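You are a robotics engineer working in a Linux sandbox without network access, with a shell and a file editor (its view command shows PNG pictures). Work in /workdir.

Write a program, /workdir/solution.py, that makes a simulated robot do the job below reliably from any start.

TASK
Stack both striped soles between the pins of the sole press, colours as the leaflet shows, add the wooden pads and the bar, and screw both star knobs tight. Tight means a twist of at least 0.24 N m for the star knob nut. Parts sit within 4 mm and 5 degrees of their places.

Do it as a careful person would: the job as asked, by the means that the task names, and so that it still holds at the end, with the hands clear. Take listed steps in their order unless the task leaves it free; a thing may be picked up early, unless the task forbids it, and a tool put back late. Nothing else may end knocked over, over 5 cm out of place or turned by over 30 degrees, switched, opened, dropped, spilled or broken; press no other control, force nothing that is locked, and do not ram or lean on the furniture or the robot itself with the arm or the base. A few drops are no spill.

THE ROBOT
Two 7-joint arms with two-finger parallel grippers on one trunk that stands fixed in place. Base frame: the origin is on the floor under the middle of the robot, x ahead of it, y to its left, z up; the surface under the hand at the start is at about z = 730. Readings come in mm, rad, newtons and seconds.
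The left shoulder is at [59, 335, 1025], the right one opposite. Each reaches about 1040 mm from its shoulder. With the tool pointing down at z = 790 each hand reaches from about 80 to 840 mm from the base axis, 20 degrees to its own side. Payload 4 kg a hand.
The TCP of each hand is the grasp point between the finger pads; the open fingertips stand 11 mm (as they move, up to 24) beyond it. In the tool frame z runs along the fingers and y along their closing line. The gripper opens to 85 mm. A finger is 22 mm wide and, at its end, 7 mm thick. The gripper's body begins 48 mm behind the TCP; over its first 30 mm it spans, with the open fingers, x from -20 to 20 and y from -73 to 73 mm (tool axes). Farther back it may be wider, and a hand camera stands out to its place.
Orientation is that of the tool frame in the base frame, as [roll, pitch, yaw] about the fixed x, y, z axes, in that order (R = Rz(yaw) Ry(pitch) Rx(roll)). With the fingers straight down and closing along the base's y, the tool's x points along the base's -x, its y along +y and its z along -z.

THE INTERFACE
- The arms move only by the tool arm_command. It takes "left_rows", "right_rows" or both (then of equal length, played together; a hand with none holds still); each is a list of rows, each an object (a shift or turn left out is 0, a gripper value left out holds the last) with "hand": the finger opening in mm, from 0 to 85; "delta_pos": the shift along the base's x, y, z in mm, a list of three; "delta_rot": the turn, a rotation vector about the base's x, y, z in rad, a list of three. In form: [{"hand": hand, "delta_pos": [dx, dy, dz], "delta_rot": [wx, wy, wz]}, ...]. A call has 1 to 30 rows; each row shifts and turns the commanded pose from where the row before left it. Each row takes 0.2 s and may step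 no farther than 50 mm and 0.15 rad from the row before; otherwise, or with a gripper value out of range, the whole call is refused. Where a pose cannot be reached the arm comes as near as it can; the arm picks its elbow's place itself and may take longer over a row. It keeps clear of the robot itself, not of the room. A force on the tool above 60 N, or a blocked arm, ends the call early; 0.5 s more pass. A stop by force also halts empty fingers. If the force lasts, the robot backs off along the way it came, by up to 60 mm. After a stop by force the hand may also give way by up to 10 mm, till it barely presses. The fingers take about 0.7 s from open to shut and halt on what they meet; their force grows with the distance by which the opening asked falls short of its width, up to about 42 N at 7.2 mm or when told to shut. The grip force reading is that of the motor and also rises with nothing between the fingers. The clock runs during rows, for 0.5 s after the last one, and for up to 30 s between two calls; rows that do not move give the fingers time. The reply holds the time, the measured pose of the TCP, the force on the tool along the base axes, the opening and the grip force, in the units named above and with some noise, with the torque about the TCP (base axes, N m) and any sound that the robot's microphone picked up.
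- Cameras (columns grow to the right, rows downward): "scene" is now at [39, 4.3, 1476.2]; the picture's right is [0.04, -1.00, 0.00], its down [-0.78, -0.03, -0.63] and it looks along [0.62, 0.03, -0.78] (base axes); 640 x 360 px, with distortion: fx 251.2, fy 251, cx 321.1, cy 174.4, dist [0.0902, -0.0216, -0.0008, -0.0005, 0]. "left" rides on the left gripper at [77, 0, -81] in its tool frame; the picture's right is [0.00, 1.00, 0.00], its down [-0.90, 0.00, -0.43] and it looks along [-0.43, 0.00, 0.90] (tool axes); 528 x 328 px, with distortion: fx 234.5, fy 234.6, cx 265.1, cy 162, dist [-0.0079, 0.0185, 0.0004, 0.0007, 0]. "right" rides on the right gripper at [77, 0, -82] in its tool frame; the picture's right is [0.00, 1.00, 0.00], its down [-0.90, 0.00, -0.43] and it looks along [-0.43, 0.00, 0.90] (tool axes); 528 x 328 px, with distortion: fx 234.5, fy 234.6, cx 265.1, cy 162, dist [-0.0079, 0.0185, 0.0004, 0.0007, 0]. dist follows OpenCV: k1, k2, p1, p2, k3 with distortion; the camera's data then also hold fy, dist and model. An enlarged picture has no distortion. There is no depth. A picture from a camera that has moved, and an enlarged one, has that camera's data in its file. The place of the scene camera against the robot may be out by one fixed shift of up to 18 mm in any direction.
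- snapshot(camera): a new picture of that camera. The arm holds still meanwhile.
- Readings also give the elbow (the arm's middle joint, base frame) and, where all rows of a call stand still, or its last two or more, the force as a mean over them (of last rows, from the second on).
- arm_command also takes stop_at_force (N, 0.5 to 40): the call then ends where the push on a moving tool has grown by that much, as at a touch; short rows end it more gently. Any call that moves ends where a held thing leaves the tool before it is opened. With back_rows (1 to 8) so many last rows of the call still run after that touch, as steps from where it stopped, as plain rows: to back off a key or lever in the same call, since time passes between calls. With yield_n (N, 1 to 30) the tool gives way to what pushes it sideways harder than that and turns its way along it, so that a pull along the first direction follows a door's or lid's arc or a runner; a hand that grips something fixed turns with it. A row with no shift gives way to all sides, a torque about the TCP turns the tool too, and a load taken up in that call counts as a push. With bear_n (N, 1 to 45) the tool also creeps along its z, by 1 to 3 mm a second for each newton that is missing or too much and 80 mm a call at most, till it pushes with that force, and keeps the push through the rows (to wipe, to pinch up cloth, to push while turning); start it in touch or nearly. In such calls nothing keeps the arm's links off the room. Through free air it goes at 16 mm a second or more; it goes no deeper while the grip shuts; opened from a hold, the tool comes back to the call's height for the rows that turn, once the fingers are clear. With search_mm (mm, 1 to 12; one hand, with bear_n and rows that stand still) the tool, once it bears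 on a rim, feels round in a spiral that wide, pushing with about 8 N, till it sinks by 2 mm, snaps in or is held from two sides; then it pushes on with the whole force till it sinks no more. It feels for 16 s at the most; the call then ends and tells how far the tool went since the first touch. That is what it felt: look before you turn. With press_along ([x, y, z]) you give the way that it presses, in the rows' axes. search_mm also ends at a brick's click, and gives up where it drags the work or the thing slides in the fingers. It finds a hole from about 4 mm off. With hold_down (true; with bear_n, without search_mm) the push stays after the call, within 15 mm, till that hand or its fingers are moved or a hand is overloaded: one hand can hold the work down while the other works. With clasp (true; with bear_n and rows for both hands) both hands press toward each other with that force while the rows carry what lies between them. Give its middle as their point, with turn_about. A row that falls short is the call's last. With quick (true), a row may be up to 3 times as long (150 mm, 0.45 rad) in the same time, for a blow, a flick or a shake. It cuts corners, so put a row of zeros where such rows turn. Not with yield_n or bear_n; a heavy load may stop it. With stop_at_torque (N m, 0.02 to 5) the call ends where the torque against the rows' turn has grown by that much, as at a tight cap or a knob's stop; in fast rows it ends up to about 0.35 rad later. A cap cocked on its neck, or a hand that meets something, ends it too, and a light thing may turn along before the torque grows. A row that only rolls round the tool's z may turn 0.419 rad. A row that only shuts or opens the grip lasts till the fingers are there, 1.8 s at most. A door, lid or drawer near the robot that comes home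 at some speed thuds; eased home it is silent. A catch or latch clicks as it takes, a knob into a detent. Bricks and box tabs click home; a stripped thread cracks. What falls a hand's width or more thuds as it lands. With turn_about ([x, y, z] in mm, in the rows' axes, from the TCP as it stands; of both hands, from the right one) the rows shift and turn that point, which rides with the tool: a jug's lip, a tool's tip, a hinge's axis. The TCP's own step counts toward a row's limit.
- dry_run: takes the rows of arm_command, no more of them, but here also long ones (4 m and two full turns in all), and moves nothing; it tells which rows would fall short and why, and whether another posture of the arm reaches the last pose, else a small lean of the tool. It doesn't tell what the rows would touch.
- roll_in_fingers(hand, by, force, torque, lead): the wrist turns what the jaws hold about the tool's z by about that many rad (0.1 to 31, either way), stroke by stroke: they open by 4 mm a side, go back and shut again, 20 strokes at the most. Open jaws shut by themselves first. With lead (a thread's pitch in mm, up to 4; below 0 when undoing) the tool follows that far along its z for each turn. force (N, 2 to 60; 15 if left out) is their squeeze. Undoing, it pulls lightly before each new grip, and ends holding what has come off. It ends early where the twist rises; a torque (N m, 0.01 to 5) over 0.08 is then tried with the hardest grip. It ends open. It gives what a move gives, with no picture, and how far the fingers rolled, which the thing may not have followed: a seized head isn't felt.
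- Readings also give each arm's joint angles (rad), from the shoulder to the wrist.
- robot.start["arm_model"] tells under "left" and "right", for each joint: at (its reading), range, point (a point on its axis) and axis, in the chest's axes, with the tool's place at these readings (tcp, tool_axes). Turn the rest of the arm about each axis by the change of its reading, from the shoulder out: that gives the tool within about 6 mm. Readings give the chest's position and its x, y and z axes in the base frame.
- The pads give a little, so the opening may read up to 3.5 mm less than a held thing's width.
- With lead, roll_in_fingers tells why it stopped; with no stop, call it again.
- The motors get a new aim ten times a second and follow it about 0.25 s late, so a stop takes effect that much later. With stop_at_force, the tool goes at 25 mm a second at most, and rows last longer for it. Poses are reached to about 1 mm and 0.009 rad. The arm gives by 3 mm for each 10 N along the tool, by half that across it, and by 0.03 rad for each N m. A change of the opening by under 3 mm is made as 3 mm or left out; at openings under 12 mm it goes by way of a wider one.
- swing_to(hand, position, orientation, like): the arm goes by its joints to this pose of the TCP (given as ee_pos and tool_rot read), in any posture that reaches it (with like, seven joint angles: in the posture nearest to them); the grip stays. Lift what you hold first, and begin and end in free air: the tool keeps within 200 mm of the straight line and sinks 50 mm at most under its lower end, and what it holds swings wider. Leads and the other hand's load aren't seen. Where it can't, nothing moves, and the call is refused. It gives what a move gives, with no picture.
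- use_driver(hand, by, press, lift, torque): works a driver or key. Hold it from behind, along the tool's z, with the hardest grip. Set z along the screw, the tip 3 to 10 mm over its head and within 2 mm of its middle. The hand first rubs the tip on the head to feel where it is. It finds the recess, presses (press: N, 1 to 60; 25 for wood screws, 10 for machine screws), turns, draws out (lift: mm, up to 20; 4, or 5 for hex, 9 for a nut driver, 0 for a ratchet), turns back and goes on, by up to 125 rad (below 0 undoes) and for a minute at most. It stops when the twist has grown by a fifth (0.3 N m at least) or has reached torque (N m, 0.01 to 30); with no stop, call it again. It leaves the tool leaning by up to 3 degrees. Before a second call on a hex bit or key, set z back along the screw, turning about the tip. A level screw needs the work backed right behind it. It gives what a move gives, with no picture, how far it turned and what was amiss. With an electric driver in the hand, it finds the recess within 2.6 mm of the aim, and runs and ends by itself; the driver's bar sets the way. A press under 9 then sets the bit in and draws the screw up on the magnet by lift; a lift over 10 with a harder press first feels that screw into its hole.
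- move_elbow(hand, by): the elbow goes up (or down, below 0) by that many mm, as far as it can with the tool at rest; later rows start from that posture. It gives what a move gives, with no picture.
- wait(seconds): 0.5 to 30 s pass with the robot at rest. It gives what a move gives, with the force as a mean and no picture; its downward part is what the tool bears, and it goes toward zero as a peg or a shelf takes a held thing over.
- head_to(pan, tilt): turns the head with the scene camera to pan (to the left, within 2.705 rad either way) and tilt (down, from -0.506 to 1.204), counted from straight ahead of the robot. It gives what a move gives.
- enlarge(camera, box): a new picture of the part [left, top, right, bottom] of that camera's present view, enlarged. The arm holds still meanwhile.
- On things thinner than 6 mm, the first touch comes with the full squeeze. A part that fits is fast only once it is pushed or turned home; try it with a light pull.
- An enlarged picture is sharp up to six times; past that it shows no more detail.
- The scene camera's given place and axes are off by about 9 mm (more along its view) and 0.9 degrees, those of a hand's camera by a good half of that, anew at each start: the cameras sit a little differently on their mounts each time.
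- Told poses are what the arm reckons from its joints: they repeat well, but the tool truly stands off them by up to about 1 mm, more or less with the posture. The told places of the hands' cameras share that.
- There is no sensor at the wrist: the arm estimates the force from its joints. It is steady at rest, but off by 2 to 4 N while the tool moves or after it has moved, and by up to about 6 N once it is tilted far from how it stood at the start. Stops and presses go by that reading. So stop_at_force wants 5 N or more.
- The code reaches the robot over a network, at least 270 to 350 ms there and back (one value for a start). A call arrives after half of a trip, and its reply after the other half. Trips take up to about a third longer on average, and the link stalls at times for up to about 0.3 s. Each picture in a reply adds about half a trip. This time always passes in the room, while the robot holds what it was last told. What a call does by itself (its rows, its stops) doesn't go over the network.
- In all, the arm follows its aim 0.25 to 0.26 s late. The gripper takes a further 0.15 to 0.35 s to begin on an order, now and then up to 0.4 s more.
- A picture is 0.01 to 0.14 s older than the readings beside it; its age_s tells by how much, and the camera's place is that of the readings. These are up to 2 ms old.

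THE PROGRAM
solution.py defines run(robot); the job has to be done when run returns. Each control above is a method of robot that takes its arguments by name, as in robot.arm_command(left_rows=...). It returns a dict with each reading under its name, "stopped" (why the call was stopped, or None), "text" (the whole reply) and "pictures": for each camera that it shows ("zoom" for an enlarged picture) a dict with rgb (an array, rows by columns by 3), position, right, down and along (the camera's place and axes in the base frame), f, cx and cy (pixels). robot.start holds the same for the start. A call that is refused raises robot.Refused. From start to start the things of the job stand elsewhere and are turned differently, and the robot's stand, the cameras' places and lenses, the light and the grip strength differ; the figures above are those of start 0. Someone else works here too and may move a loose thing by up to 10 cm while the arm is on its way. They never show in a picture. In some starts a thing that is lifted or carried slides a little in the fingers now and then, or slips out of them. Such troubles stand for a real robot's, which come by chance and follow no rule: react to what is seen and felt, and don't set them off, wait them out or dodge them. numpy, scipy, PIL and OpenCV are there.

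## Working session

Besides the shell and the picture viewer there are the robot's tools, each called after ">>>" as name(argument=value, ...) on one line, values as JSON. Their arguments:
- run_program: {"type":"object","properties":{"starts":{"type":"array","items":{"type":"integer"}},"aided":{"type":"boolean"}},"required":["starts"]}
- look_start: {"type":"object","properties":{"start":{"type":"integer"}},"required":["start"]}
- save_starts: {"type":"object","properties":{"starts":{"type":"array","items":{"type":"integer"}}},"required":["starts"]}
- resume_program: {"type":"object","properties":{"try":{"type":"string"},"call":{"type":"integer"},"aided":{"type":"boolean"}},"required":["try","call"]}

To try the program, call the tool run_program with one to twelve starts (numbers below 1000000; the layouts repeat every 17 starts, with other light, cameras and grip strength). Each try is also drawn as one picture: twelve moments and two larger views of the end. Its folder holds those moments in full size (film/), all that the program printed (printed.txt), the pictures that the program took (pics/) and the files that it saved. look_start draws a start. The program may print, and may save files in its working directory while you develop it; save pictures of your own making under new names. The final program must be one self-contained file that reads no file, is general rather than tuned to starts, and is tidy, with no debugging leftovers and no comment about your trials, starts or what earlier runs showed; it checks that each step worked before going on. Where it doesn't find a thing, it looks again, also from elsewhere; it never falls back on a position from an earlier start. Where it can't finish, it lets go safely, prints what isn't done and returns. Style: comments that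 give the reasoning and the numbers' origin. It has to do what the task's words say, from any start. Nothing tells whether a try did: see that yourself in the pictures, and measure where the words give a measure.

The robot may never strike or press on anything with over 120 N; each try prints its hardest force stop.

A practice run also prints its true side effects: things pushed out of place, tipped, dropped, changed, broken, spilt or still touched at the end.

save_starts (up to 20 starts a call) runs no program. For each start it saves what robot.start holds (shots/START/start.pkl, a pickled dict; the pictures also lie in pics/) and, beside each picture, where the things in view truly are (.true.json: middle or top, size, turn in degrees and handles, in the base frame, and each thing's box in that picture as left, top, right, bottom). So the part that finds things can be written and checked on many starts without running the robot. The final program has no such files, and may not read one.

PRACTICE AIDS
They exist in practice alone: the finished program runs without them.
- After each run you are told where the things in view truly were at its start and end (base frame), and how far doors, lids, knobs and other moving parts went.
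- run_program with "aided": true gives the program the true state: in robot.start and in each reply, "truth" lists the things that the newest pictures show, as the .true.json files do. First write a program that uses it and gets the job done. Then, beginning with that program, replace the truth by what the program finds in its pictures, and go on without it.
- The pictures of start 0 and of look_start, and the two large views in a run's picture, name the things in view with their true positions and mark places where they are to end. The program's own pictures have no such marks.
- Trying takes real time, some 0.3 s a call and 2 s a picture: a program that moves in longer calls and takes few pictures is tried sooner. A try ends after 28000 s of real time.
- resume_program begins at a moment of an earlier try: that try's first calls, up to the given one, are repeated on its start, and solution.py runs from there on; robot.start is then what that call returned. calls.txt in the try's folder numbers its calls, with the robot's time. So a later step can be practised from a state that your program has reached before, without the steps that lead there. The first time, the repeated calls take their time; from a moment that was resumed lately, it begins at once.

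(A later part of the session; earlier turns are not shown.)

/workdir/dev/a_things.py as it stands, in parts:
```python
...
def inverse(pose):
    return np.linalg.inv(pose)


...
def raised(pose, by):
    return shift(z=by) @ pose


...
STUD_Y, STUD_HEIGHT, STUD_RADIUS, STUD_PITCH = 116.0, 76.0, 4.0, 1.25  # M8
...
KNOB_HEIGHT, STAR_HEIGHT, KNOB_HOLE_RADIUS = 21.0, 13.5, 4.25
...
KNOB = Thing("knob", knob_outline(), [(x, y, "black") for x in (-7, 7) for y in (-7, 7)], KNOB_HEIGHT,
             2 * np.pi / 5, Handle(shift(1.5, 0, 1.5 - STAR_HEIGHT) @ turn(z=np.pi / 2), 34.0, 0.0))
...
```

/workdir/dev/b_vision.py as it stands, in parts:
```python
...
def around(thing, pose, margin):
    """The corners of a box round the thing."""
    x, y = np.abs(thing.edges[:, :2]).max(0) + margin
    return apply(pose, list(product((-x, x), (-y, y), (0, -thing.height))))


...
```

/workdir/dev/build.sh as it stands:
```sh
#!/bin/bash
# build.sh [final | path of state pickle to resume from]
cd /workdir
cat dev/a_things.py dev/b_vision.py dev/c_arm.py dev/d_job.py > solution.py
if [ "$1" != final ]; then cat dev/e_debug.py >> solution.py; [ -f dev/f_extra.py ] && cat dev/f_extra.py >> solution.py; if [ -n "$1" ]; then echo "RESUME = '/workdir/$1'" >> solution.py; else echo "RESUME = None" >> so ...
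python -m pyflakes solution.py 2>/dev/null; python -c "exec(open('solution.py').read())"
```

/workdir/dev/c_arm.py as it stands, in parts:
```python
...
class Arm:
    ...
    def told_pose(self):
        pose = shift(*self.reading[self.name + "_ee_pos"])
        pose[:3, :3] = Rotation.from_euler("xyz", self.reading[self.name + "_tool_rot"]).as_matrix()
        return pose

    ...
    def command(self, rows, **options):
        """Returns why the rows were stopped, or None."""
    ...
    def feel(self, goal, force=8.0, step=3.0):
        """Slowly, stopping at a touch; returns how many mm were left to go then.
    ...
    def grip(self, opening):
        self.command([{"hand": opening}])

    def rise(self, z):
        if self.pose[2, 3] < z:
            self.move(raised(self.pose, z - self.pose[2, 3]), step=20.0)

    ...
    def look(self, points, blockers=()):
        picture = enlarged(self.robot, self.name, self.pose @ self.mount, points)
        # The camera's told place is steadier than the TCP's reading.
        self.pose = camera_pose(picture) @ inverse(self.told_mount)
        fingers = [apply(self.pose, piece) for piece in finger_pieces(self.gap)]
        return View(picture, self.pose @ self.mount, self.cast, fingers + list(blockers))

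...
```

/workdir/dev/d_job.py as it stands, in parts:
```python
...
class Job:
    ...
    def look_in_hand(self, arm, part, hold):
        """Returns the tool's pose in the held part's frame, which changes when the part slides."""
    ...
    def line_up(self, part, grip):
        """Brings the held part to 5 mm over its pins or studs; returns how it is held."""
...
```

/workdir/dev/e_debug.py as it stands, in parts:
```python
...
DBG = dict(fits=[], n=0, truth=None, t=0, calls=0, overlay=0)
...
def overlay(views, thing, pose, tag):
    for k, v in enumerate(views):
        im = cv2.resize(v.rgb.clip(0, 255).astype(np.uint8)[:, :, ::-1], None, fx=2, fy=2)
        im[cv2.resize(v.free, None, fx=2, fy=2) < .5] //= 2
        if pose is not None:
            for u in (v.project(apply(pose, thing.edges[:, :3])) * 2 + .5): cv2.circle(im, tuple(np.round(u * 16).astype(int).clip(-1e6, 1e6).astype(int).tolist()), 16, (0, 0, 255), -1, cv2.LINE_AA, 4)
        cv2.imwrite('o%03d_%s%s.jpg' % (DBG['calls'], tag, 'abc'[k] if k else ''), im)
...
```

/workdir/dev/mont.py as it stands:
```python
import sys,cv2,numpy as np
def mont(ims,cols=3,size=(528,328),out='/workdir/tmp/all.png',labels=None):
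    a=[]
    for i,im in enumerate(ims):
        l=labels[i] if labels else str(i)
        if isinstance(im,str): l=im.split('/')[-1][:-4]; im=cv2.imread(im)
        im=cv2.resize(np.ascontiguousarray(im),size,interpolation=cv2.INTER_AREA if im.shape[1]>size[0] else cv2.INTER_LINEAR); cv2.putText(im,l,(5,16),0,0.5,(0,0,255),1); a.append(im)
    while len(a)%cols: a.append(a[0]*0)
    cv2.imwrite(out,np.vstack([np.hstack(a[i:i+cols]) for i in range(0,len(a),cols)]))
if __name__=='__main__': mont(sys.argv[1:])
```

>>> resume_program(try="010_start0", call=35, aided=true)

```text
start 0: the program ran to its end; ended at 704 s after 329 calls; force stops 0; side effects: sole knob1 is still touched; picture: runs/012_start0/film.png
truly, at the start (base frame, mm): black sole layer middle [723.0, 334.0, 745.0], turned 84.0 degrees; orange sole layer middle [553.0, 440.0, 745.0], turned 84.0 degrees; white sole layer middle [714.0, 246.0, 745.0], turned 84.0 degrees; blue sole layer middle [535.0, 265.0, 745.0], turned 84.0 degrees; yellow sole layer middle [732.0, 422.0, 745.0], turned 84.0 degrees; pressure pad middle [544.0, 353.0, 749.0], turned 84.0 degrees; black sole layer middle [533.0, -267.0, 745.0], turned -87.0 degrees; orange sole layer middle [717.0, -344.0, 745.0], turned -87.0 degrees; white sole layer middle [527.0, -180.0, 745.0], turned -87.0 degrees; blue sole layer middle [712.0, -257.0, 745.0], turned -87.0 degrees; yellow sole layer middle [538.0, -355.0, 745.0], turned -87.0 degrees; pressure pad middle [707.0, -169.0, 749.0], turned -87.0 degrees; press bar middle [789.0, 20.0, 737.0], turned -90.0 degrees; star knob nut middle [532.0, 108.0, 740.0], turned 135.0 degrees; star knob nut middle [492.0, -22.0, 740.0], turned 129.0 degrees; slatted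 rest middle [623.0, -262.0, 736.0], turned -87.0 degrees
truly, at the end (base frame, mm): blue sole layer middle [650.0, 78.0, 763.0], turned 90.0 degrees; pressure pad middle [651.0, 78.0, 778.0], turned 90.0 degrees; press bar middle [649.0, 30.0, 792.0], turned -90.0 degrees; star knob nut middle [532.0, 108.0, 740.0], turned 135.0 degrees; star knob nut middle [492.0, -21.0, 847.0], turned 131.0 degrees; slatted rest middle [623.0, -262.0, 736.0], turned -87.0 degrees; header card middle [645.0, -558.0, 805.0], turned 0.0 degrees; slatted rest middle [634.0, 344.0, 736.0], turned -96.0 degrees; one-slot divider middle [645.0, -593.0, 755.0], turned 0.0 degrees; three-slot divider middle [645.0, -631.0, 755.0], turned 0.0 degrees; card stand middle [645.0, -631.0, 741.0], turned -90.0 degrees
true yaw -90.0 tilt 0 | hold [ -0.7 -26.   15.8] [27.39, -29.85, 86.62] gap 26.1 | seat [ 0.5 -0.2 36.7]
  [342 t666] hand bar sup 0.89 n2 [649.4  30.7 838.2] [-0.08, -0.38, -0.36] err [ 0.5 -0.3  1.2] true yaw -90.0 tilt 0 | hold [ -0.6 -26.1  15.7] [27.55, -29.78, 86.6] gap 26.1 | seat [-0.4  0.7 37.1]
  [345 t668] hand bar sup 0.90 n2 [650.4  29.8 838.6] [-0.16, 0.13, -0.34] err [ 0.4 -0.2  1.6] true yaw -90.0 tilt 0 | hold [ -0.6 -26.1  15.6] [27.52, -29.76, 86.58] gap 26.1 | seat [ 0.6 -0.1 37.4]
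  [348 t670] hand bar sup 0.90 n2 [649.5  30.1 837.7] [0.19, -0.06, -0.39] err [0.5 0.1 0.7] true yaw -90.0 tilt 0 | hold [ -0.5 -26.2  15.7] [27.71, -29.63, 86.55] gap 26.1 | seat [-0.4  0.1 36.6]
  [351 t675] hand bar sup 0.86 n2 [649.9  30.6 801.1] [0.02, -0.35, -0.33] err [1.  0.6 1.1] true yaw -90.0 tilt 0 | hold [ -0.4 -26.3  15.9] [28.03, -29.52, 86.38] gap 26.1 | seat [ 0.1  0.5 -0.1]
  [355 t682] look bar sup 0.89 n2 [650.   28.3 801.7] [0.55, -1.09, -0.27] err [ 1.1 -1.6  2.7] true yaw -90.0 tilt 0  | seat [ 0.2 -1.7  0.5]
== knob at call 355 t 682
GRIP knob left hold [ 0.5  1.4 11.5] [-0.0, 0.0, -18.0] roll [0. 0. 0.] cpu 0.0 [0.175, 0.017, 0.627, 2.077, -0.01, 1.049, 0.054]
      free [492.1 -22.  750.8] [-0.39, -1.86, -14.97] 0.98
  [358 t690] look knob sup 0.98 n3 [492.5 -22.2 751.4] [-0.0, -0.0, -14.91] err [ 0.5 -0.2  0.9] true yaw 129.0 tilt 0  | seat [-157.3 -168.7  -69.9]
      free [492.6 -22.6 752.7] [-1.62, -0.64, -14.39] 0.95
  [360 t693] look knob sup 0.96 n3 [492.  -22.3 751.4] [-0.0, -0.0, -14.8] err [-0.  -0.3  0.9] true yaw 129.0 tilt 0  | seat [-157.8 -168.8  -69.9]
Traceback (most recent call last):
  File "solution.py", line 1130, in run
    _run(spy)
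    ~~~~^^^^^
  File "solution.py", line 1033, in run
    job.do()
    ~~~~~~^^
  File "solution.py", line 1026, in do
    self.add(part)
    ~~~~~~~~^^^^^^
  File "solution.py", line 1116, in add
    print('== %s at call %d t %.0f' % (part.thing.name, DBG['calls'], DBG['t'])); save_state(self, 's%03d.pkl' % DBG['calls']); _add(self, part)
                                                                                                                                ~~~~^^^^^^^^^^^^
  File "solution.py", line 1014, in add
    (self.screw if part.thing is KNOB else self.place)(part, grip)
    ~~~~~~~~~~~~~~~~~~~~~~~~~~~~~~~~~~~~~~~~~~~~~~~~~~^^^^^^^^^^^^
  File "solution.py", line 992, in screw
    raise NotImplementedError
NotImplementedError

END calls 364 t 703.6 cpu 14.825259833
```

```bash
cd /workdir; grep -v "^      free" runs/012_start0/printed.txt | sed 's/true yaw//; s/ tilt//; s/layer//' | cut -c1-215 | head -120
```

```text
== left black  at call 35 t 0
GRIP left black  left hold [-25.2   3.2  18.2] [-0.0, 0.0, 3.78] roll [0. 0. 0.] cpu 0.0 [-0.559, 0.038, -0.126, 2.053, 0.003, 1.054, 0.035]
  [37 t101] look left black  sup 0.90 n3 [723.6 334.2 748.4] [0.0, -0.0, -6.14] err [0.6 0.2 0.4]  84.0 180  | seat [ 73.4 256.4   0.2]
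  [39 t104] look left black  sup 0.98 n3 [723.7 334.2 746.8] [-0.88, 1.02, -6.38] err [ 0.6  0.1 -1.2]  84.0 180  | seat [ 73.5 256.4  -1.4]
   STOP call 42 arm_command stopped in row 7 (left hand): the held thing left the tool; the commanded pose is now the measured one
left black : the fingers do not hold it (gap 34 mm)
GRIP left black  left hold [-25.2   3.2  18.2] [-0.0, 0.0, 3.78] roll [0. 0. 0.] cpu 0.0 [-0.124, 0.972, -0.274, 0.859, 0.215, 1.358, -0.047]
  [47 t118] look left black  sup 0.88 n3 [724.1 334.5 748.4] [0.0, -0.0, -5.93] err [0.1 0.5 0.4]  84.0 180  | seat [ 73.9 256.6   0.2]
  [49 t120] look left black  sup 0.98 n3 [724.1 334.2 746.8] [-0.95, 0.96, -6.22] err [ 0.1  0.1 -1.2]  84.0 180  | seat [ 73.9 256.3  -1.5]
  [55 t132] hand left black  sup 0.97 n2 [649.7  77.8 839.7] [0.43, 2.63, -1.0] err [ 0.5 -0.2  0.7]  89.0 177 | hold [-26.3   3.6  18.2] [-0.61, -2.53, 4.39] gap 35.1 | seat [-0.2 -0.2 91.4]
  [57 t136] hand left black  sup 0.97 n2 [650.4  77.8 794.9] [-0.29, 0.79, -0.37] err [ 0.3 -0.2 -0.1]  90.0 179 | hold [-26.7   3.7  18.7] [-0.35, -3.19, 4.67] gap 35.1 | seat [ 0.5 -0.1 46.5]
  [59 t141] hand left black  sup 0.77 n32 [650.8  78.5 751.3] [0.49, -1.89, 0.62] err [0.9 0.5 2.3]  91.0 179 | hold [-26.8   3.6  17. ] [-1.08, -1.49, 4.19] gap 35.1 | seat [0.9 0.6 3. ]
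left black : it does not go down
GRIP left black  left hold [-25.2   3.2  18.2] [-0.0, 0.0, 3.78] roll [0. 0. 0.] cpu 0.0 [-0.117, 0.979, -0.255, 0.908, 0.209, 1.292, -0.049]
  [67 t165] look left black  FAILED sup 0.00 n6 [649.8  76.6 735.3] [10.47, 1.36, -0.12] err [ -74.3 -256.8  -12.7]  84.0 180  | seat [ -0.1  -1.2 -13.1]
left black : it is not where it was
SURVEY cpu 0.9
    left black  [725.6 334.4 747.6] [-0.03, 0.79, -6.08] [0.95, 0.82, 0.47, 0.47]
GRIP left black  left hold [-25.2   3.2  18.2] [-0.0, 0.0, 3.78] roll [0. 0. 0.] cpu 0.0 [-0.473, 0.033, -0.037, 2.054, 0.002, 1.058, 0.028]
  [72 t176] look left black  sup 0.90 n3 [724.9 333.9 748.4] [0.0, -0.0, -6.47] err [ 0.9 -0.1  0.4]  84.0 180  | seat [ 74.7 256.1   0.2]
  [74 t179] look left black  sup 0.99 n3 [724.8 333.5 746.9] [-1.08, 1.01, -6.79] err [ 0.8 -0.5 -1.1]  84.0 180  | seat [ 74.6 255.7  -1.3]
  [80 t191] hand left black  sup 0.98 n2 [649.8  78.4 842.2] [2.28, -1.53, -0.31] err [0.8 0.6 1.2]  90.0 178 | hold [-24.5   4.2  17.7] [-2.0, 1.53, 4.12] gap 35.1 | seat [-0.1  0.5 93.9]
  [82 t195] hand left black  sup 0.93 n2 [649.9  77.4 795.5] [0.01, 0.64, -0.75] err [ 0.8 -0.6  0.5]  90.0 179 | hold [-24.9   4.3  18.3] [-1.81, 0.89, 4.57] gap 35.1 | seat [-0.  -0.5 47.2]
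  [84 t196] hand left black  sup 0.90 n2 [650.3  77.3 795.2] [-0.37, -0.18, 0.01] err [0.3 0.3 0.2]  91.0 179 | hold [-24.9   4.2  18.4] [-1.78, 0.86, 4.61] gap 35.1 | seat [ 0.4 -0.6 46.8]
  [86 t198] hand left black  sup 0.96 n2 [650.2  78.3 795.3] [-0.38, -0.17, 0.01] err [0.2 0.3 0.3]  91.0 179 | hold [-24.9   4.2  18.4] [-1.75, 0.83, 4.59] gap 35.1 | seat [ 0.3  0.3 47. ]
  [88 t203] hand left black  sup 0.89 n2 [649.5  78.5 749.4] [0.88, -0.46, 0.19] err [ 0.5 -0.4  0.4]  91.0 180 | hold [-24.2   4.5  18. ] [-2.49, 1.67, 4.43] gap 35.1 | seat [-0.5  0.7  1.1]
  [92 t209] look left black  sup 0.97 n3 [649.7  78.3 748.4] [0.0, -0.0, 0.42] err [0.7 0.3 0.4]  90.0 180  | seat [-0.2  0.4  0. ]
== right black  at call 92 t 209
GRIP right black  right hold [-25.2  -3.2  18.2] [-0.0, 0.0, -3.78] roll [ 0.  0. -0.] cpu 0.0 [-1.3, 0.086, -0.911, 2.037, 0.075, 1.054, -0.049]
  [95 t216] look right black  sup 0.91 n3 [ 532.4 -267.5  749.1] [-0.0, -0.0, 2.9] err [-0.6 -0.5  1.1]  -87.0 0  | seat [-115.2 -250.8    0.3]
  [97 t219] look right black  sup 0.87 n3 [ 533.2 -268.1  749.1] [-0.0, -0.0, 3.05] err [ 0.2 -1.1  1.1]  -87.0 0  | seat [-114.5 -251.4    0.3]
  [103 t231] hand right black  sup 0.95 n2 [648.3 -16.6 842. ] [-0.31, -0.73, -0.27] err [-0.7 -0.6  2. ]  -90.0 0 | hold [-24.5  -3.4  18.9] [0.3, 0.63, -3.97] gap 35.5 | seat [-1.2  1.  92.9]
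  [105 t235] hand right black  sup 0.93 n2 [649.5 -17.9 795.7] [-0.15, 0.42, -0.44] err [-0.5 -0.9  0.7]  -90.0 1 | hold [-24.5  -3.6  19.1] [0.73, 0.41, -3.74] gap 35.5 | seat [ 0.  -0.3 46.6]
  [107 t240] hand right black  sup 0.94 n2 [649.9 -17.9 750.3] [-0.22, -0.08, -0.42] err [-0.1 -0.9  1.3]  -90.0 1 | hold [-24.8  -3.7  18.8] [0.76, 0.88, -3.79] gap 35.5 | seat [ 0.4 -0.3  1.2]
  [111 t246] look right black  sup 0.98 n3 [649.3 -17.2 749.1] [-0.0, -0.0, -0.58] err [-0.7 -0.2  1.1]  -90.0 0  | seat [-0.2  0.3  0.1]
== left orange  at call 111 t 246
GRIP left orange  left hold [-25.2   3.2  18.2] [-0.0, 0.0, 3.78] roll [0. 0. 0.] cpu 0.0 [-0.346, 0.028, 0.091, 2.061, -0.002, 1.052, 0.04]
  [114 t253] look left orange  sup 1.00 n3 [553.4 440.7 748.4] [-0.0, -0.0, -6.07] err [0.4 0.7 0.4]  84.0 180  | seat [-96.9 362.7  -5.5]
  [116 t256] look left orange  sup 1.00 n3 [554.  440.3 748.4] [0.0, -0.01, -6.09] err [1.  0.3 0.4]  84.0 180  | seat [-96.3 362.3  -5.6]
  [122 t269] hand left orange  sup 0.99 n2 [650.4  77.9 842.2] [-0.28, -0.96, -0.12] err [ 0.5 -0.1  1.2]  90.0 180 | hold [-25.1   3.3  18.4] [0.31, 0.87, 3.78] gap 35.1 | seat [ 0.6 -0.1 87.8]
  [124 t273] hand left orange  sup 0.97 n2 [650.2  78.  796. ] [-0.44, -0.68, -0.13] err [ 0.2 -0.1  1. ]  90.0 180 | hold [-24.9   3.2  18.6] [0.48, 1.1, 3.77] gap 35.1 | seat [ 0.3  0.  41.6]
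  [126 t277] hand left orange  sup 0.94 n2 [650.1  77.6 754.9] [-0.37, -0.85, -0.29] err [0.2 0.6 0.9]  90.0 180 | hold [-24.8   3.   17.9] [1.22, 2.06, 3.99] gap 35.1 | seat [ 0.2 -0.3  0.6]
  [130 t283] look left orange  sup 0.99 n3 [649.6  77.7 753.9] [0.91, -0.28, -0.41] err [-0.4 -0.2 -0.1]  90.0 180  | seat [-0.3 -0.2 -0.5]
== right orange  at call 130 t 283
GRIP right orange  right hold [-25.2  -3.2  18.2] [-0.0, 0.0, -3.78] roll [ 0.  0. -0.] cpu 0.0 [-1.213, 0.073, -0.812, 2.039, 0.063, 1.051, -0.026]
  [133 t291] look right orange  sup 1.00 n3 [ 717.3 -344.6  749.1] [-0.0, -0.0, 2.97] err [ 0.3 -0.6  1.1]  -87.0 0  | seat [  70.2 -326.6   -5.5]
  [135 t294] look right orange  sup 1.00 n3 [ 717.5 -345.2  749.1] [-0.0, -0.01, 3.01] err [ 0.5 -1.2  1.1]  -87.0 0  | seat [  70.4 -327.2   -5.5]
  [141 t307] hand right orange  sup 0.97 n2 [648.2 -17.8 842.8] [-0.91, -0.74, -0.28] err [ 0.3 -0.9  1.8]  -90.0 0 | hold [-24.6  -3.6  17.7] [0.88, 0.85, -4.05] gap 35.5 | seat [-1.2 -0.2 87.7]
  [143 t311] hand right orange  sup 0.99 n2 [648.6 -17.7 796.3] [-0.13, -0.17, -0.37] err [-0.4 -0.7  1.3]  -90.0 1 | hold [-24.7  -3.7  17.7] [1.05, 0.83, -4.0] gap 35.5 | seat [-0.8 -0.1 41.2]
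  [145 t313] hand right orange  sup 1.00 n2 [649.9 -17.2 796.3] [0.06, 0.27, -0.45] err [-0.1 -0.2  1.3]  -90.0 1 | hold [-24.6  -3.6  17.7] [0.88, 0.86, -3.93] gap 35.5 | seat [ 0.4  0.4 41.2]
  [147 t317] hand right orange  sup 0.99 n2 [649.8 -17.6 756.2] [1.16, -0.25, -0.66] err [-0.2 -0.5  1.2]  -90.0 1 | hold [-24.7  -3.1  17.9] [-0.25, 0.84, -3.71] gap 35.5 | seat [ 0.4 -0.1  1.1]
  [151 t323] look right orange  sup 0.99 n3 [649.2 -16.9 754.8] [0.42, -0.19, -0.69] err [-0.8  0.1  0.8]  -90.0 0  | seat [-0.2  0.6 -0.3]
== left white  at call 151 t 323
GRIP left white  left hold [-25.2   3.2  18.2] [-0.0, 0.0, 3.78] roll [0. 0. 0.] cpu 0.0 [-0.202, 0.028, 0.246, 2.065, -0.014, 1.054, 0.051]
  [154 t331] look left white  sup 1.00 n3 [714.2 246.6 748.4] [-0.0, -0.0, -6.0] err [0.2 0.6 0.4]  84.0 180  | seat [ 64.1 168.8 -11.9]
  [156 t334] look left white  sup 1.00 n3 [714.4 246.4 748.4] [0.0, -0.0, -5.97] err [0.4 0.4 0.4]  84.0 180  | seat [ 64.3 168.6 -11.9]
  [162 t346] hand left white  sup 0.93 n2 [649.2  77.5 840.8] [-0.98, -0.91, -0.39] err [0.2 0.5 1.8]  90.0 179 | hold [-24.5   3.2  19.2] [0.76, 0.74, 3.84] gap 35.1 | seat [-0.6 -0.5 80.4]
  [164 t349] hand left white  sup 0.90 n2 [650.1  77.8 794.8] [0.23, 0.05, -0.08] err [ 0.1 -0.2  0.8]  90.0 179 | hold [-24.7   3.3  19.7] [0.53, 0.32, 4.08] gap 35.5 | seat [ 0.2 -0.1 34.4]
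  [166 t353] hand left white  sup 0.93 n2 [650.   77.7 761. ] [0.84, -0.56, 0.06] err [-0.  -0.3  1. ]  90.0 180 | hold [-24.5   3.6  19.6] [-0.08, 0.96, 3.93] gap 35.5 | seat [ 0.  -0.2  0.6]
  [170 t359] look left white  sup 1.00 n2 [650.2  77.8 759.6] [0.4, -0.09, 0.13] err [ 0.2 -0.1 -0.4]  90.0 180  | seat [ 0.3 -0.1 -0.7]
== right white  at call 170 t 359
GRIP right white  right hold [-25.2  -3.2  18.2] [-0.0, 0.0, -3.78] roll [ 0.  0. -0.] cpu 0.0 [-1.108, 0.072, -0.702, 2.039, 0.047, 1.051, -0.019]
  [173 t367] look right white  sup 1.00 n3 [ 527.3 -179.5  749.1] [0.0, -0.0, 2.96] err [0.3 0.5 1.1]  -87.0 0  | seat [-121.  -162.9  -11.8]
  [175 t369] look right white  sup 1.00 n3 [ 527.7 -180.1  749.1] [-0.0, -0.0, 2.95] err [ 0.7 -0.1  1.1]  -87.0 0  | seat [-120.6 -163.4  -11.8]
  [181 t381] hand right white  sup 0.92 n2 [648.3 -17.7 841.4] [0.8, -0.82, -0.34] err [ 0.3 -0.7  1.4]  -90.0 0 | hold [-25.   -2.9  18.4] [-0.65, 0.85, -3.73] gap 35.5 | seat [-1.2 -0.1 80.3]
  [183 t385] hand right white  sup 0.92 n2 [650.1 -18.6 796.4] [0.17, -0.48, -0.4] err [ 0.2 -0.6  2.4]  -90.0 1 | hold [-24.9  -3.   18.3] [-0.55, 1.0, -3.7] gap 35.5 | seat [ 0.7 -1.1 35.3]
  [185 t386] hand right white  sup 0.92 n2 [649.4 -17.6 796.8] [-0.01, 0.29, -0.42] err [-0.7 -0.6  1.8]  -90.0 1 | hold [-24.8  -2.9  18.3] [-0.69, 1.0, -3.7] gap 35.5 | seat [-0.1 -0.  35.7]
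  [187 t391] hand right white  sup 0.94 n2 [650.2 -16.6 761.8] [-0.35, -0.79, -0.28] err [ 0.2 -0.7  1.8]  -90.0 0 | hold [-24.7  -3.2  17.9] [-0.35, 2.13, -3.84] gap 35.5 | seat [0.7 0.9 0.7]
  [191 t397] look right white  sup 1.00 n2 [649.9 -17.  760.5] [0.04, -0.09, -0.63] err [-0.1 -0.   0.5]  -90.0 0  | seat [ 0.4  0.5 -0.6]
== left blue  at call 191 t 397
GRIP left blue  left hold [-25.2   3.2  18.2] [-0.0, 0.0, 3.78] roll [0. 0. 0.] cpu 0.0 [-0.12, 0.021, 0.328, 2.07, -0.01, 1.052, 0.052]
  [194 t404] look left blue  sup 1.00 n3 [535.1 265.4 748.4] [0.0, -0.0, -6.08] err [0.1 0.4 0.4]  84.0 180  | seat [-115.   187.4  -17.7]
  [196 t407] look left blue  sup 1.00 n3 [535.4 265.3 748.4] [0.0, -0.0, -6.11] err [0.4 0.3 0.4]  84.0 180  | seat [-114.8  187.3  -17.7]
  [202 t419] hand left blue  sup 0.98 n2 [649.1  79.2 840.4] [-1.62, -0.36, 0.09] err [0.1 0.2 0.4]  90.0 180 | hold [-24.8   2.8  19.6] [1.52, 0.22, 3.7] gap 35.5 | seat [-0.8  1.3 74. ]
  [204 t422] hand left blue  sup 0.96 n2 [650.7  77.8 795.5] [0.41, -0.46, 0.17] err [0.7 0.8 0.5]  90.0 179 | hold [-24.7   3.   19.7] [1.13, 0.46, 3.64] gap 35.5 | seat [ 0.8 -0.2 29.2]
  [206 t424] hand left blue  sup 0.98 n2 [649.3  77.5 795.5] [-0.0, 0.09, -0.37] err [0.3 0.5 0.5]  89.0 179 | hold [-24.7   3.   19.7] [1.04, 0.46, 3.67] gap 35.5 | seat [-0.6 -0.4 29.1]
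  [208 t425] hand left blue  sup 0.98 n2 [650.7  77.8 795.4] [-0.06, 0.08, 0.11] err [ 0.7 -0.2  0.4]  90.0 179 | hold [-24.7   3.   19.7] [1.11, 0.45, 3.7] gap 35.5 | seat [ 0.8 -0.1 29.1]
  [210 t427] hand left blue  sup 0.98 n2 [649.7  78.2 795.4] [0.04, -0.43, 0.09] err [-0.3  0.2  0.4]  90.0 179 | hold [-24.7   3.1  19.7] [1.01, 0.49, 3.69] gap 35.5 | seat [-0.2  0.3 29.1]
  [212 t431] hand left blue  sup 0.97 n2 [649.6  78.3 766.9] [1.17, -0.71, -0.51] err [0.7 0.3 0.9]  89.0 179 | hold [-24.4   3.6  19.4] [-0.14, 1.28, 3.82] gap 35.5 | seat [-0.3  0.3  0.5]
  [216 t436] look left blue  sup 0.95 n2 [649.6  78.2 765.6] [0.13, -0.08, -0.48] err [-0.4  0.2 -0.4]  90.0 180  | seat [-0.3  0.3 -0.8]
== right blue  at call 216 t 436
GRIP right blue  right hold [-25.2  -3.2  18.2] [-0.0, 0.0, -3.78] roll [ 0.  0. -0.] cpu 0.0 [-1.077, 0.068, -0.668, 2.037, 0.045, 1.054, -0.014]
  [219 t444] look right blue  sup 1.00 n3 [ 712.1 -256.9  749.1] [0.0, -0.0, 3.02] err [0.1 0.1 1.1]  -87.0 0  | seat [  64.4 -238.9  -17.6]
  [221 t447] look right blue  sup 1.00 n3 [ 712.3 -257.3  749.1] [0.0, -0.0, 2.99] err [ 0.3 -0.3  1.1]  -87.0 0  | seat [  64.6 -239.3  -17.6]
  [227 t459] hand right blue  sup 0.97 n2 [648.3 -18.1 842.5] [0.82, -0.67, -0.7] err [ 0.3 -1.   1.5]  -90.0 0 | hold [-24.6  -2.9  18.5] [-0.85, 0.84, -3.22] gap 35.5 | seat [-1.2 -0.4 75.4]
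  [229 t463] hand right blue  sup 0.99 n2 [648.8 -17.6 796.5] [-0.13, -0.21, -0.67] err [-0.1 -0.6  1.5]  -90.0 1 | hold [-24.5  -3.1  18.5] [-0.45, 0.91, -3.25] gap 35.5 | seat [-0.6  0.  29.4]
  [231 t464] hand right blue  sup 0.98 n2 [650.1 -17.5 795.4] [0.16, 0.36, -0.16] err [ 0.1 -0.5  1.4]  -89.0 1 | hold [-24.6  -3.   18.5] [-0.7, 0.83, -3.27] gap 35.5 | seat [ 0.6  0.1 28.3]
  [233 t466] hand right blue  sup 0.99 n2 [649.2 -17.5 797. ] [-0.14, -0.24, -0.66] err [ 0.2 -0.5  2. ]  -90.0 1 | hold [-24.5  -3.1  18.5] [-0.39, 0.91, -3.26] gap 35.5 | seat [-0.2  0.1 30. ]
  [235 t470] hand right blue  sup 0.98 n2 [649.6 -16.8 767.9] [0.18, -0.77, 0.46] err [ 0.7 -0.8  1.9]  -89.0 0 | hold [-24.7  -3.1  18.2] [-0.44, 1.54, -3.99] gap 35.5 | seat [0.2 0.7 0.8]
  [239 t476] look right blue  sup 0.99 n2 [649.2 -17.4 766.6] [0.39, -0.05, -0.28] err [-0.8 -0.4  0.6]  -90.0 0  | seat [-0.2  0.2 -0.5]
== left yellow  at call 239 t 476
GRIP left yellow  left hold [-25.2   3.2  18.2] [-0.0, 0.0, 3.78] roll [0. 0. 0.] cpu 0.0 [-0.072, 0.024, 0.38, 2.066, -0.016, 1.056, 0.059]
  [242 t484] look left yellow  sup 1.00 n3 [732.5 422.  748.4] [-0.0, -0.0, -6.06] err [ 0.5 -0.   0.4]  84.0 180  | seat [ 82.2 344.1 -23.8]
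  [244 t486] look left yellow  sup 1.00 n3 [732.7 421.7 748.4] [0.0, -0.0, -6.02] err [ 0.7 -0.3  0.4]  84.0 180  | seat [ 82.4 343.8 -23.8]
  [250 t500] hand left yellow  sup 0.97 n2 [649.5  78.7 842.3] [-1.32, -0.92, -0.2] err [0.6 0.7 0.3]  90.0 180 | hold [-25.    2.9  18.5] [1.25, 0.61, 3.87] gap 35.5 | seat [-0.3  0.8 70. ]
  [252 t503] hand left yellow  sup 0.95 n2 [650.   78.1 796.1] [-0.14, -0.11, -0.16] err [-0.   0.1  1.1]  90.0 179 | hold [-24.9   3.   18.6] [1.04, 0.78, 3.86] gap 35.5 | seat [ 0.1  0.2 23.8]
  [254 t507] hand left yellow  sup 0.97 n2 [650.2  77.6 773.1] [0.93, -0.85, -0.21] err [0.2 0.6 1.1]  90.0 179 | hold [-24.7   3.6  18.3] [-0.03, 1.53, 3.9] gap 35.5 | seat [ 0.3 -0.3  0.7]
  [258 t513] look left yellow  sup 0.99 n2 [650.3  77.8 772. ] [0.54, -0.21, -0.06] err [0.3 0.8 0. ]  90.0 180  | seat [ 0.4 -0.1 -0.3]
== right yellow  at call 258 t 513
GRIP right yellow  right hold [-25.2  -3.2  18.2] [-0.0, 0.0, -3.78] roll [ 0.  0. -0.] cpu 0.0 [-1.021, 0.061, -0.606, 2.039, 0.038, 1.056, 0.0]
  [261 t520] look right yellow  sup 1.00 n3 [ 538.1 -355.5  749.1] [0.0, -0.0, 2.9] err [ 0.1 -0.5  1.1]  -87.0 0  | seat [-109.  -338.7  -23.6]
  [263 t524] look right yellow  sup 1.00 n3 [ 538.1 -355.8  749.1] [-0.0, -0.0, 2.92] err [ 0.1 -0.8  1.1]  -87.0 0  | seat [-108.9 -339.   -23.6]
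   STOP call 266 arm_command stopped in row 7 (right hand): the held thing left the tool; the commanded pose is now the measured one
right yellow : the fingers do not hold it (gap 34 mm)
GRIP right yellow  right hold [-25.2  -3.2  18.2] [-0.0, 0.0, -3.78] roll [ 0.  0. -0.] cpu 0.0 [-0.466, 0.613, -0.611, 1.712, 0.422, 0.949, -0.318]
  [271 t537] look right yellow  sup 1.00 n3 [ 537.5 -355.8  749.1] [0.0, -0.0, 2.43] err [0.5 0.2 1.1]  -87.0 0  | seat [-109.5 -339.1  -23.6]
  [273 t540] look right yellow  sup 1.00 n3 [ 537.8 -356.5  749.1] [-0.0, -0.01, 2.43] err [ 0.8 -0.5  1.1]  -87.0 0  | seat [-109.2 -339.8  -23.6]
  [279 t554] hand right yellow  sup 0.98 n2 [648.7 -16.7 842.4] [-1.11, -0.82, -0.15] err [-0.3 -0.7  2.4]  -90.0 0 | hold [-24.7  -3.7  18.1] [1.16, 0.93, -4.08] gap 35.1 | seat [-0.8  1.  69.3]
  [281 t558] hand right yellow  sup 0.99 n2 [649.3 -17.6 796.6] [0.96, -0.24, -0.79] err [ 0.4 -0.5  1.6]  -91.0 2 | hold [-24.7  -3.4  18.2] [0.6, 0.91, -3.98] gap 35.1 | seat [-0.1  0.  23.5]
  [283 t561] hand right yellow  sup 1.00 n2 [649.2 -17.3 773.9] [0.62, -0.82, -0.55] err [ 0.2 -0.3  1.9]  -90.0 0 | hold [-24.4  -3.2  18.2] [-0.11, 1.94, -3.72] gap 35.1 | seat [-0.3  0.2  0.8]
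  [287 t567] look right yellow  sup 0.99 n2 [649.  -17.2 772.7] [0.5, -0.27, -0.34] err [ 0.  -0.2  0.7]  -90.0 0  | seat [-0.5  0.3 -0.4]
== left pad at call 287 t 567
GRIP left pad left hold [-25.2   3.2  12.2] [-0.0, 0.0, 3.78] roll [0. 0. 0.] cpu 0.0 [0.084, 0.019, 0.536, 2.073, -0.012, 1.052, 0.059]
  [290 t574] look left pad sup 1.00 n3 [544.4 353.1 756.4] [0.0, -0.0, -6.12] err [0.4 0.1 0.4]  84.0 180  | seat [-105.9  275.   -29.6]
  [292 t577] look left pad sup 0.97 n3 [544.7 352.7 756.4] [0.0, 0.0, -6.19] err [ 0.7 -0.3  0.4]  84.0 180  | seat [-105.5  274.7  -29.6]
  [298 t590] hand left pad sup 0.98 n2 [649.1  78.4 847.3] [-1.58, 0.39, -0.73] err [ 0.1  0.2 -0.7]  89.0 180 | hold [-25.   3.  14.] [1.42, -0.24, 3.93] gap 39.8 | seat [-0.7  0.4 60.9]
  [300 t594] hand left pad sup 1.00 n2 [649.9  78.4 803.6] [0.85, -0.32, -0.04] err [-0.1  0.5 -0.4]  90.0 179 | hold [-25.2   3.3  14. ] [0.53, -0.0, 4.24] gap 39.8 | seat [ 0.   0.5 17.3]
  [302 t597] hand left pad sup 0.94 n2 [650.3  78.  786.2] [-0.11, -0.17, -0.02] err [0.3 0.  0.2]  90.0 180 | hold [-25.2   3.3  14. ] [0.49, -0.02, 4.24] gap 39.8 | seat [ 0.4  0.1 -0.1]
  [306 t603] look left pad sup 0.98 n2 [651.   77.9 785.1] [-0.05, -0.04, -0.01] err [-0.  -0.1 -0.9]  90.0 180  | seat [ 1.1 -0.1 -1.2]
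== right pad at call 306 t 603
```

```bash
cd /workdir && ls runs/012_start0/o3[23456]* && python dev/mont.py $(ls runs/012_start0/o*.jpg | tail -19 | sed -n '1,7p;14,19p')
```

```text
runs/012_start0/o321_hand.jpg
runs/012_start0/o325_look.jpg
runs/012_start0/o327_look.jpg
runs/012_start0/o329_look.jpg
runs/012_start0/o336_hand.jpg
runs/012_start0/o336_handb.jpg
runs/012_start0/o339_hand.jpg
runs/012_start0/o339_handb.jpg
runs/012_start0/o342_hand.jpg
runs/012_start0/o342_handb.jpg
runs/012_start0/o345_hand.jpg
runs/012_start0/o345_handb.jpg
runs/012_start0/o348_hand.jpg
runs/012_start0/o348_handb.jpg
runs/012_start0/o351_hand.jpg
runs/012_start0/o351_handb.jpg
runs/012_start0/o355_look.jpg
runs/012_start0/o358_look.jpg
runs/012_start0/o360_look.jpg
```

View /workdir/tmp/all.png

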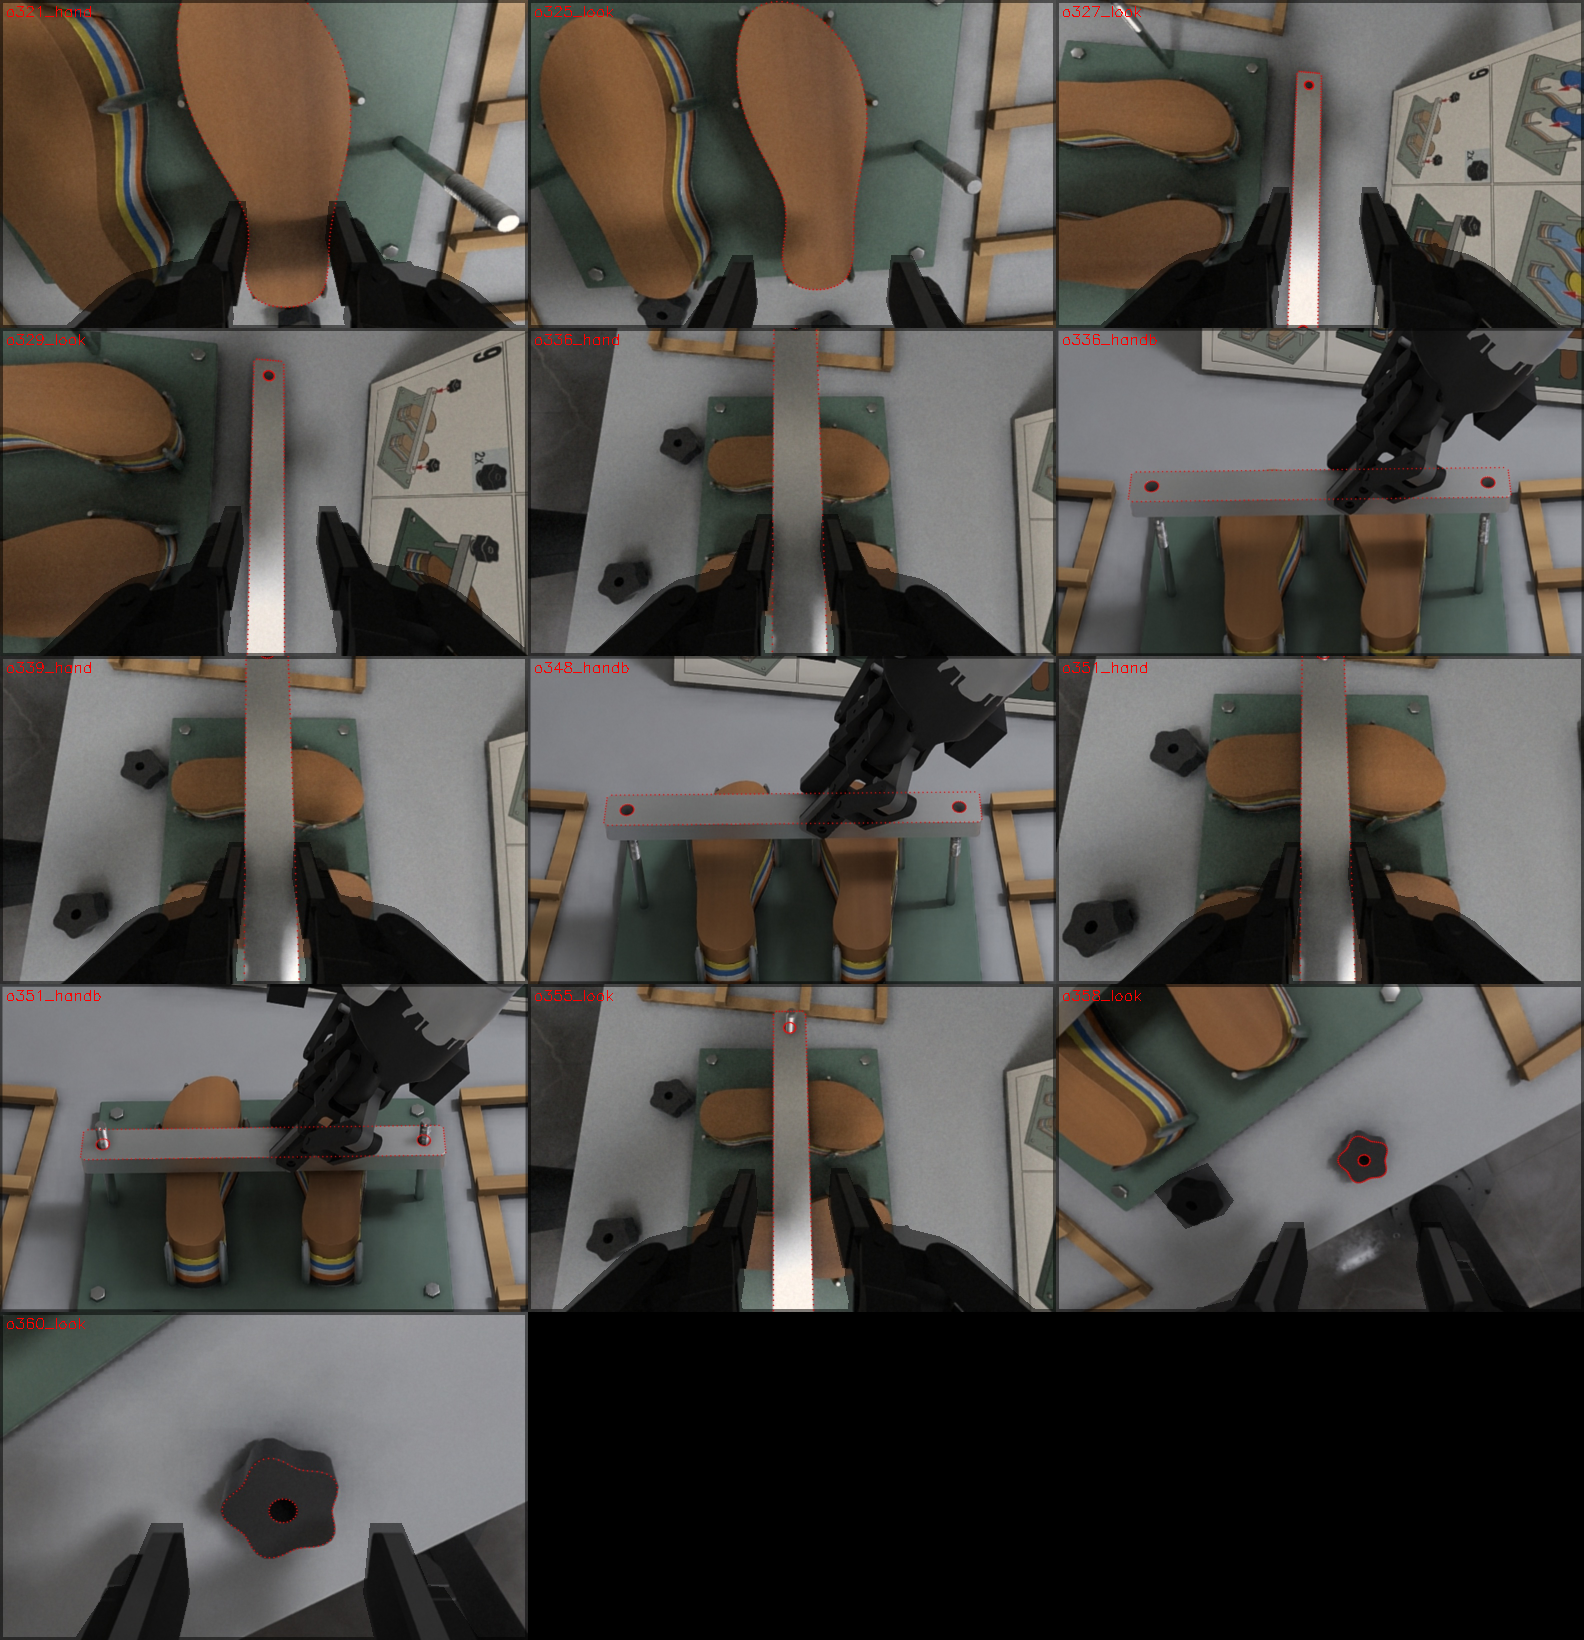

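```bash
cd /workdir && cat > dev/f_extra.py <<'E'
def screw(self, part, grip):
    arm, seat = grip.arm, grip.seat
    hold = self.line_up(part, grip)
    def st(tag):
        r = arm.reading; print('  ', tag, 'knob bottom over plate %.1f' % ((arm.told_pose() @ inverse(hold))[2, 3] - KNOB_HEIGHT - arm.press[2, 3]), r[arm.name + '_ee_pos'], r[arm.name + '_force'], r[arm.name + '_ft_torque'], arm.gap, r[arm.name + '_joint angles'][6])
    st('hover')
    print('left', arm.feel(raised(seat, 6) @ hold, force=6, step=1.5)); st('touch')
    hold = self.look_in_hand(arm, part, hold)
    arm.command([{}] * 5, bear_n=6); print(arm.reading['text'].split('\nt:')[0]); st('bear')
    hold = self.look_in_hand(arm, part, hold)
    for by in (6.3, 12.6, 31, 31, 31, 31):
        arm.reading = self.robot.roll_in_fingers(hand=arm.name, by=by, lead=STUD_PITCH, torque=0.35); arm.pose = arm.told_pose(); st('rolled')
        print({k: v for k, v in arm.reading.items() if not k.startswith(('left', 'right', 'chest', 'text', 'truth', 'pictures'))})
        v = arm.look(around(KNOB, part.pose, 25)); overlay([v], KNOB, None, 'roll')
        print([t for t in DBG['truth'] if 'knob' in t['name']])
        if 'torque' in arm.reading['text'].split('\nt:')[0] or 'twist' in arm.reading['text'].split('\nt:')[0]: print('MAYBE TIGHT')
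    self.load = None
    arm.rise(950)
    raise KeyError
Job.screw = screw
E
dev/build.sh runs/012_start0/s355.pkl; tail -3 runs/012_start0/calls.txt; head -3 runs/012_start0/calls.txt
```

```text
362 699.2 s arm_command
363 701.4 s arm_command
364 703.6 s arm_command
1 6.8 s arm_command
2 13.6 s arm_command
3 15.0 s head_to
```

>>> resume_program(try="012_start0", call=355, aided=true)

```text
start 0: the program ran to its end; ended at 953 s after 31 calls; force stops 1, the hardest at 67 N; side effects: none; picture: runs/013_start0/film.png
truly, at the start (base frame, mm): black sole layer middle [723.0, 334.0, 745.0], turned 84.0 degrees; orange sole layer middle [553.0, 440.0, 745.0], turned 84.0 degrees; white sole layer middle [714.0, 246.0, 745.0], turned 84.0 degrees; blue sole layer middle [535.0, 265.0, 745.0], turned 84.0 degrees; yellow sole layer middle [732.0, 422.0, 745.0], turned 84.0 degrees; pressure pad middle [544.0, 353.0, 749.0], turned 84.0 degrees; black sole layer middle [533.0, -267.0, 745.0], turned -87.0 degrees; orange sole layer middle [717.0, -344.0, 745.0], turned -87.0 degrees; white sole layer middle [527.0, -180.0, 745.0], turned -87.0 degrees; blue sole layer middle [712.0, -257.0, 745.0], turned -87.0 degrees; yellow sole layer middle [538.0, -355.0, 745.0], turned -87.0 degrees; pressure pad middle [707.0, -169.0, 749.0], turned -87.0 degrees; press bar middle [789.0, 20.0, 737.0], turned -90.0 degrees; star knob nut middle [532.0, 108.0, 740.0], turned 135.0 degrees; star knob nut middle [492.0, -22.0, 740.0], turned 129.0 degrees; slatted rest middle [623.0, -262.0, 736.0], turned -87.0 degrees
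truly, at the end (base frame, mm): black sole layer middle [650.0, 78.0, 745.0], turned 90.0 degrees; orange sole layer middle [650.0, 78.0, 751.0], turned 90.0 degrees; white sole layer middle [650.0, 77.0, 757.0], turned 90.0 degrees; blue sole layer middle [649.0, 77.0, 763.0], turned 89.0 degrees; yellow sole layer middle [650.0, 77.0, 769.0], turned 90.0 degrees; pressure pad middle [650.0, 77.0, 779.0], turned 90.0 degrees; black sole layer middle [649.0, -17.0, 745.0], turned -90.0 degrees; orange sole layer middle [715.0, -339.0, 745.0], turned -88.0 degrees; white sole layer middle [527.0, -180.0, 745.0], turned -87.0 degrees; blue sole layer middle [712.0, -257.0, 745.0], turned -87.0 degrees; yellow sole layer middle [538.0, -355.0, 745.0], turned -87.0 degrees; pressure pad middle [707.0, -169.0, 749.0], turned -87.0 degrees; press bar middle [789.0, 20.0, 737.0], turned -90.0 degrees; star knob nut middle [532.0, 108.0, 740.0], turned 135.0 degrees; star knob nut middle [650.0, 146.0, 811.0], turned -36.0 degrees; slatted rest middle [634.0, 344.0, 736.0], turned -96.0 degrees
, 'foot_top_z': [800.0, 821.0]}]
MAYBE TIGHT
   STOP call 384 roll_in_fingers the twist at the wrist rose to the torque asked for
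   ROLL {'hand': 'left', 'by': 31, 'lead': 1.25, 'torque': 0.35} t: 950.1
left_ee_pos: [650.0, 146.1, 839.1]
left_tool_rot: [3.138, -0.004, -0.41]
left_force: [-0.6, 0.8, 0.2]
left_mean force: [-0.66, 0.77, 0.25]
left_ft_torque: [-0.08, -0.02, -0.16]
left_finger_gap: 51.1
left_finger_force: 0.1
left_joint angles: [0.286, 0.913, -0.026, 1.098, 0.019, 1.127, 0.099]
left_elbow: [380.8, 241.1, 1282.0]
right_ee_pos: [320.2, -450.3, 980.5]
right_tool_rot: [3.142, -0.002, -0.394]
right_force: [0.7, 0.9, -1.6]
right_mean force: [0.72, 0.95, -1.62]
right_ft_torque: [0.06, 0.01, 0.24]
right_finger_gap: 37.8
right_finger_force: 0.0
right_joint angles: [-0.663, 0.038,  {'left_ee_pos': [650.0, 146.1, 839.1], 'left_tool_rot': [3.138, -0.004, -0.41], 'left_force': [-0.6, 0.8, 0.2], 'left_mean force': [-0.66, 0.77, 0.25], 'left_ft_torque': [-0.08, -0.02, -0.16], 'left_finger_gap': 51.1, 'left_finger_force': 0.1}
   rolled knob bottom over plate 64.9 [650.0, 146.1, 839.1] [-0.6, 0.8, 0.2] [-0.08, -0.02, -0.16] 51.1 0.099
{'stopped': 'the twist at the wrist rose to the torque asked for', 't': 950.1, 'head pan, tilt': [0.002, 0.899], 'stops so far': '1, the hardest at 67 N', 'fingers rolled': 0.0, 'strokes': 2}
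[{'name': 'star knob nut', 'centre': [532.0, 108.0, 740.0], 'size': [35.0, 35.0, 21.0], 'yaw': 135.0, 'tilt': 0, 'foot_top_z': [730.0, 751.0]}, {'name': 'star knob nut', 'centre': [650.0, 146.0, 811.0], 'size': [35.0, 35.0, 21.0], 'yaw': -36.0, 'tilt': 0, 'foot_top_z': [800.0, 821.0]}]
MAYBE TIGHT
Traceback (most recent call last):
  File "solution.py", line 1130, in run
    _run(spy)
    ~~~~^^^^^
  File "solution.py", line 1033, in run
    job.do()
    ~~~~~~^^
  File "solution.py", line 1026, in do
    self.add(part)
    ~~~~~~~~^^^^^^
  File "solution.py", line 1116, in add
    print('== %s at call %d t %.0f' % (part.thing.name, DBG['calls'], DBG['t'])); save_state(self, 's%03d.pkl' % DBG['calls']); _add(self, part)
                                                                                                                                ~~~~^^^^^^^^^^^^
  File "solution.py", line 1014, in add
    (self.screw if part.thing is KNOB else self.place)(part, grip)
    ~~~~~~~~~~~~~~~~~~~~~~~~~~~~~~~~~~~~~~~~~~~~~~~~~~^^^^^^^^^^^^
  File "solution.py", line 1152, in screw
    raise KeyError
KeyError

END calls 386 t 953.0 cpu 1.901102459
```

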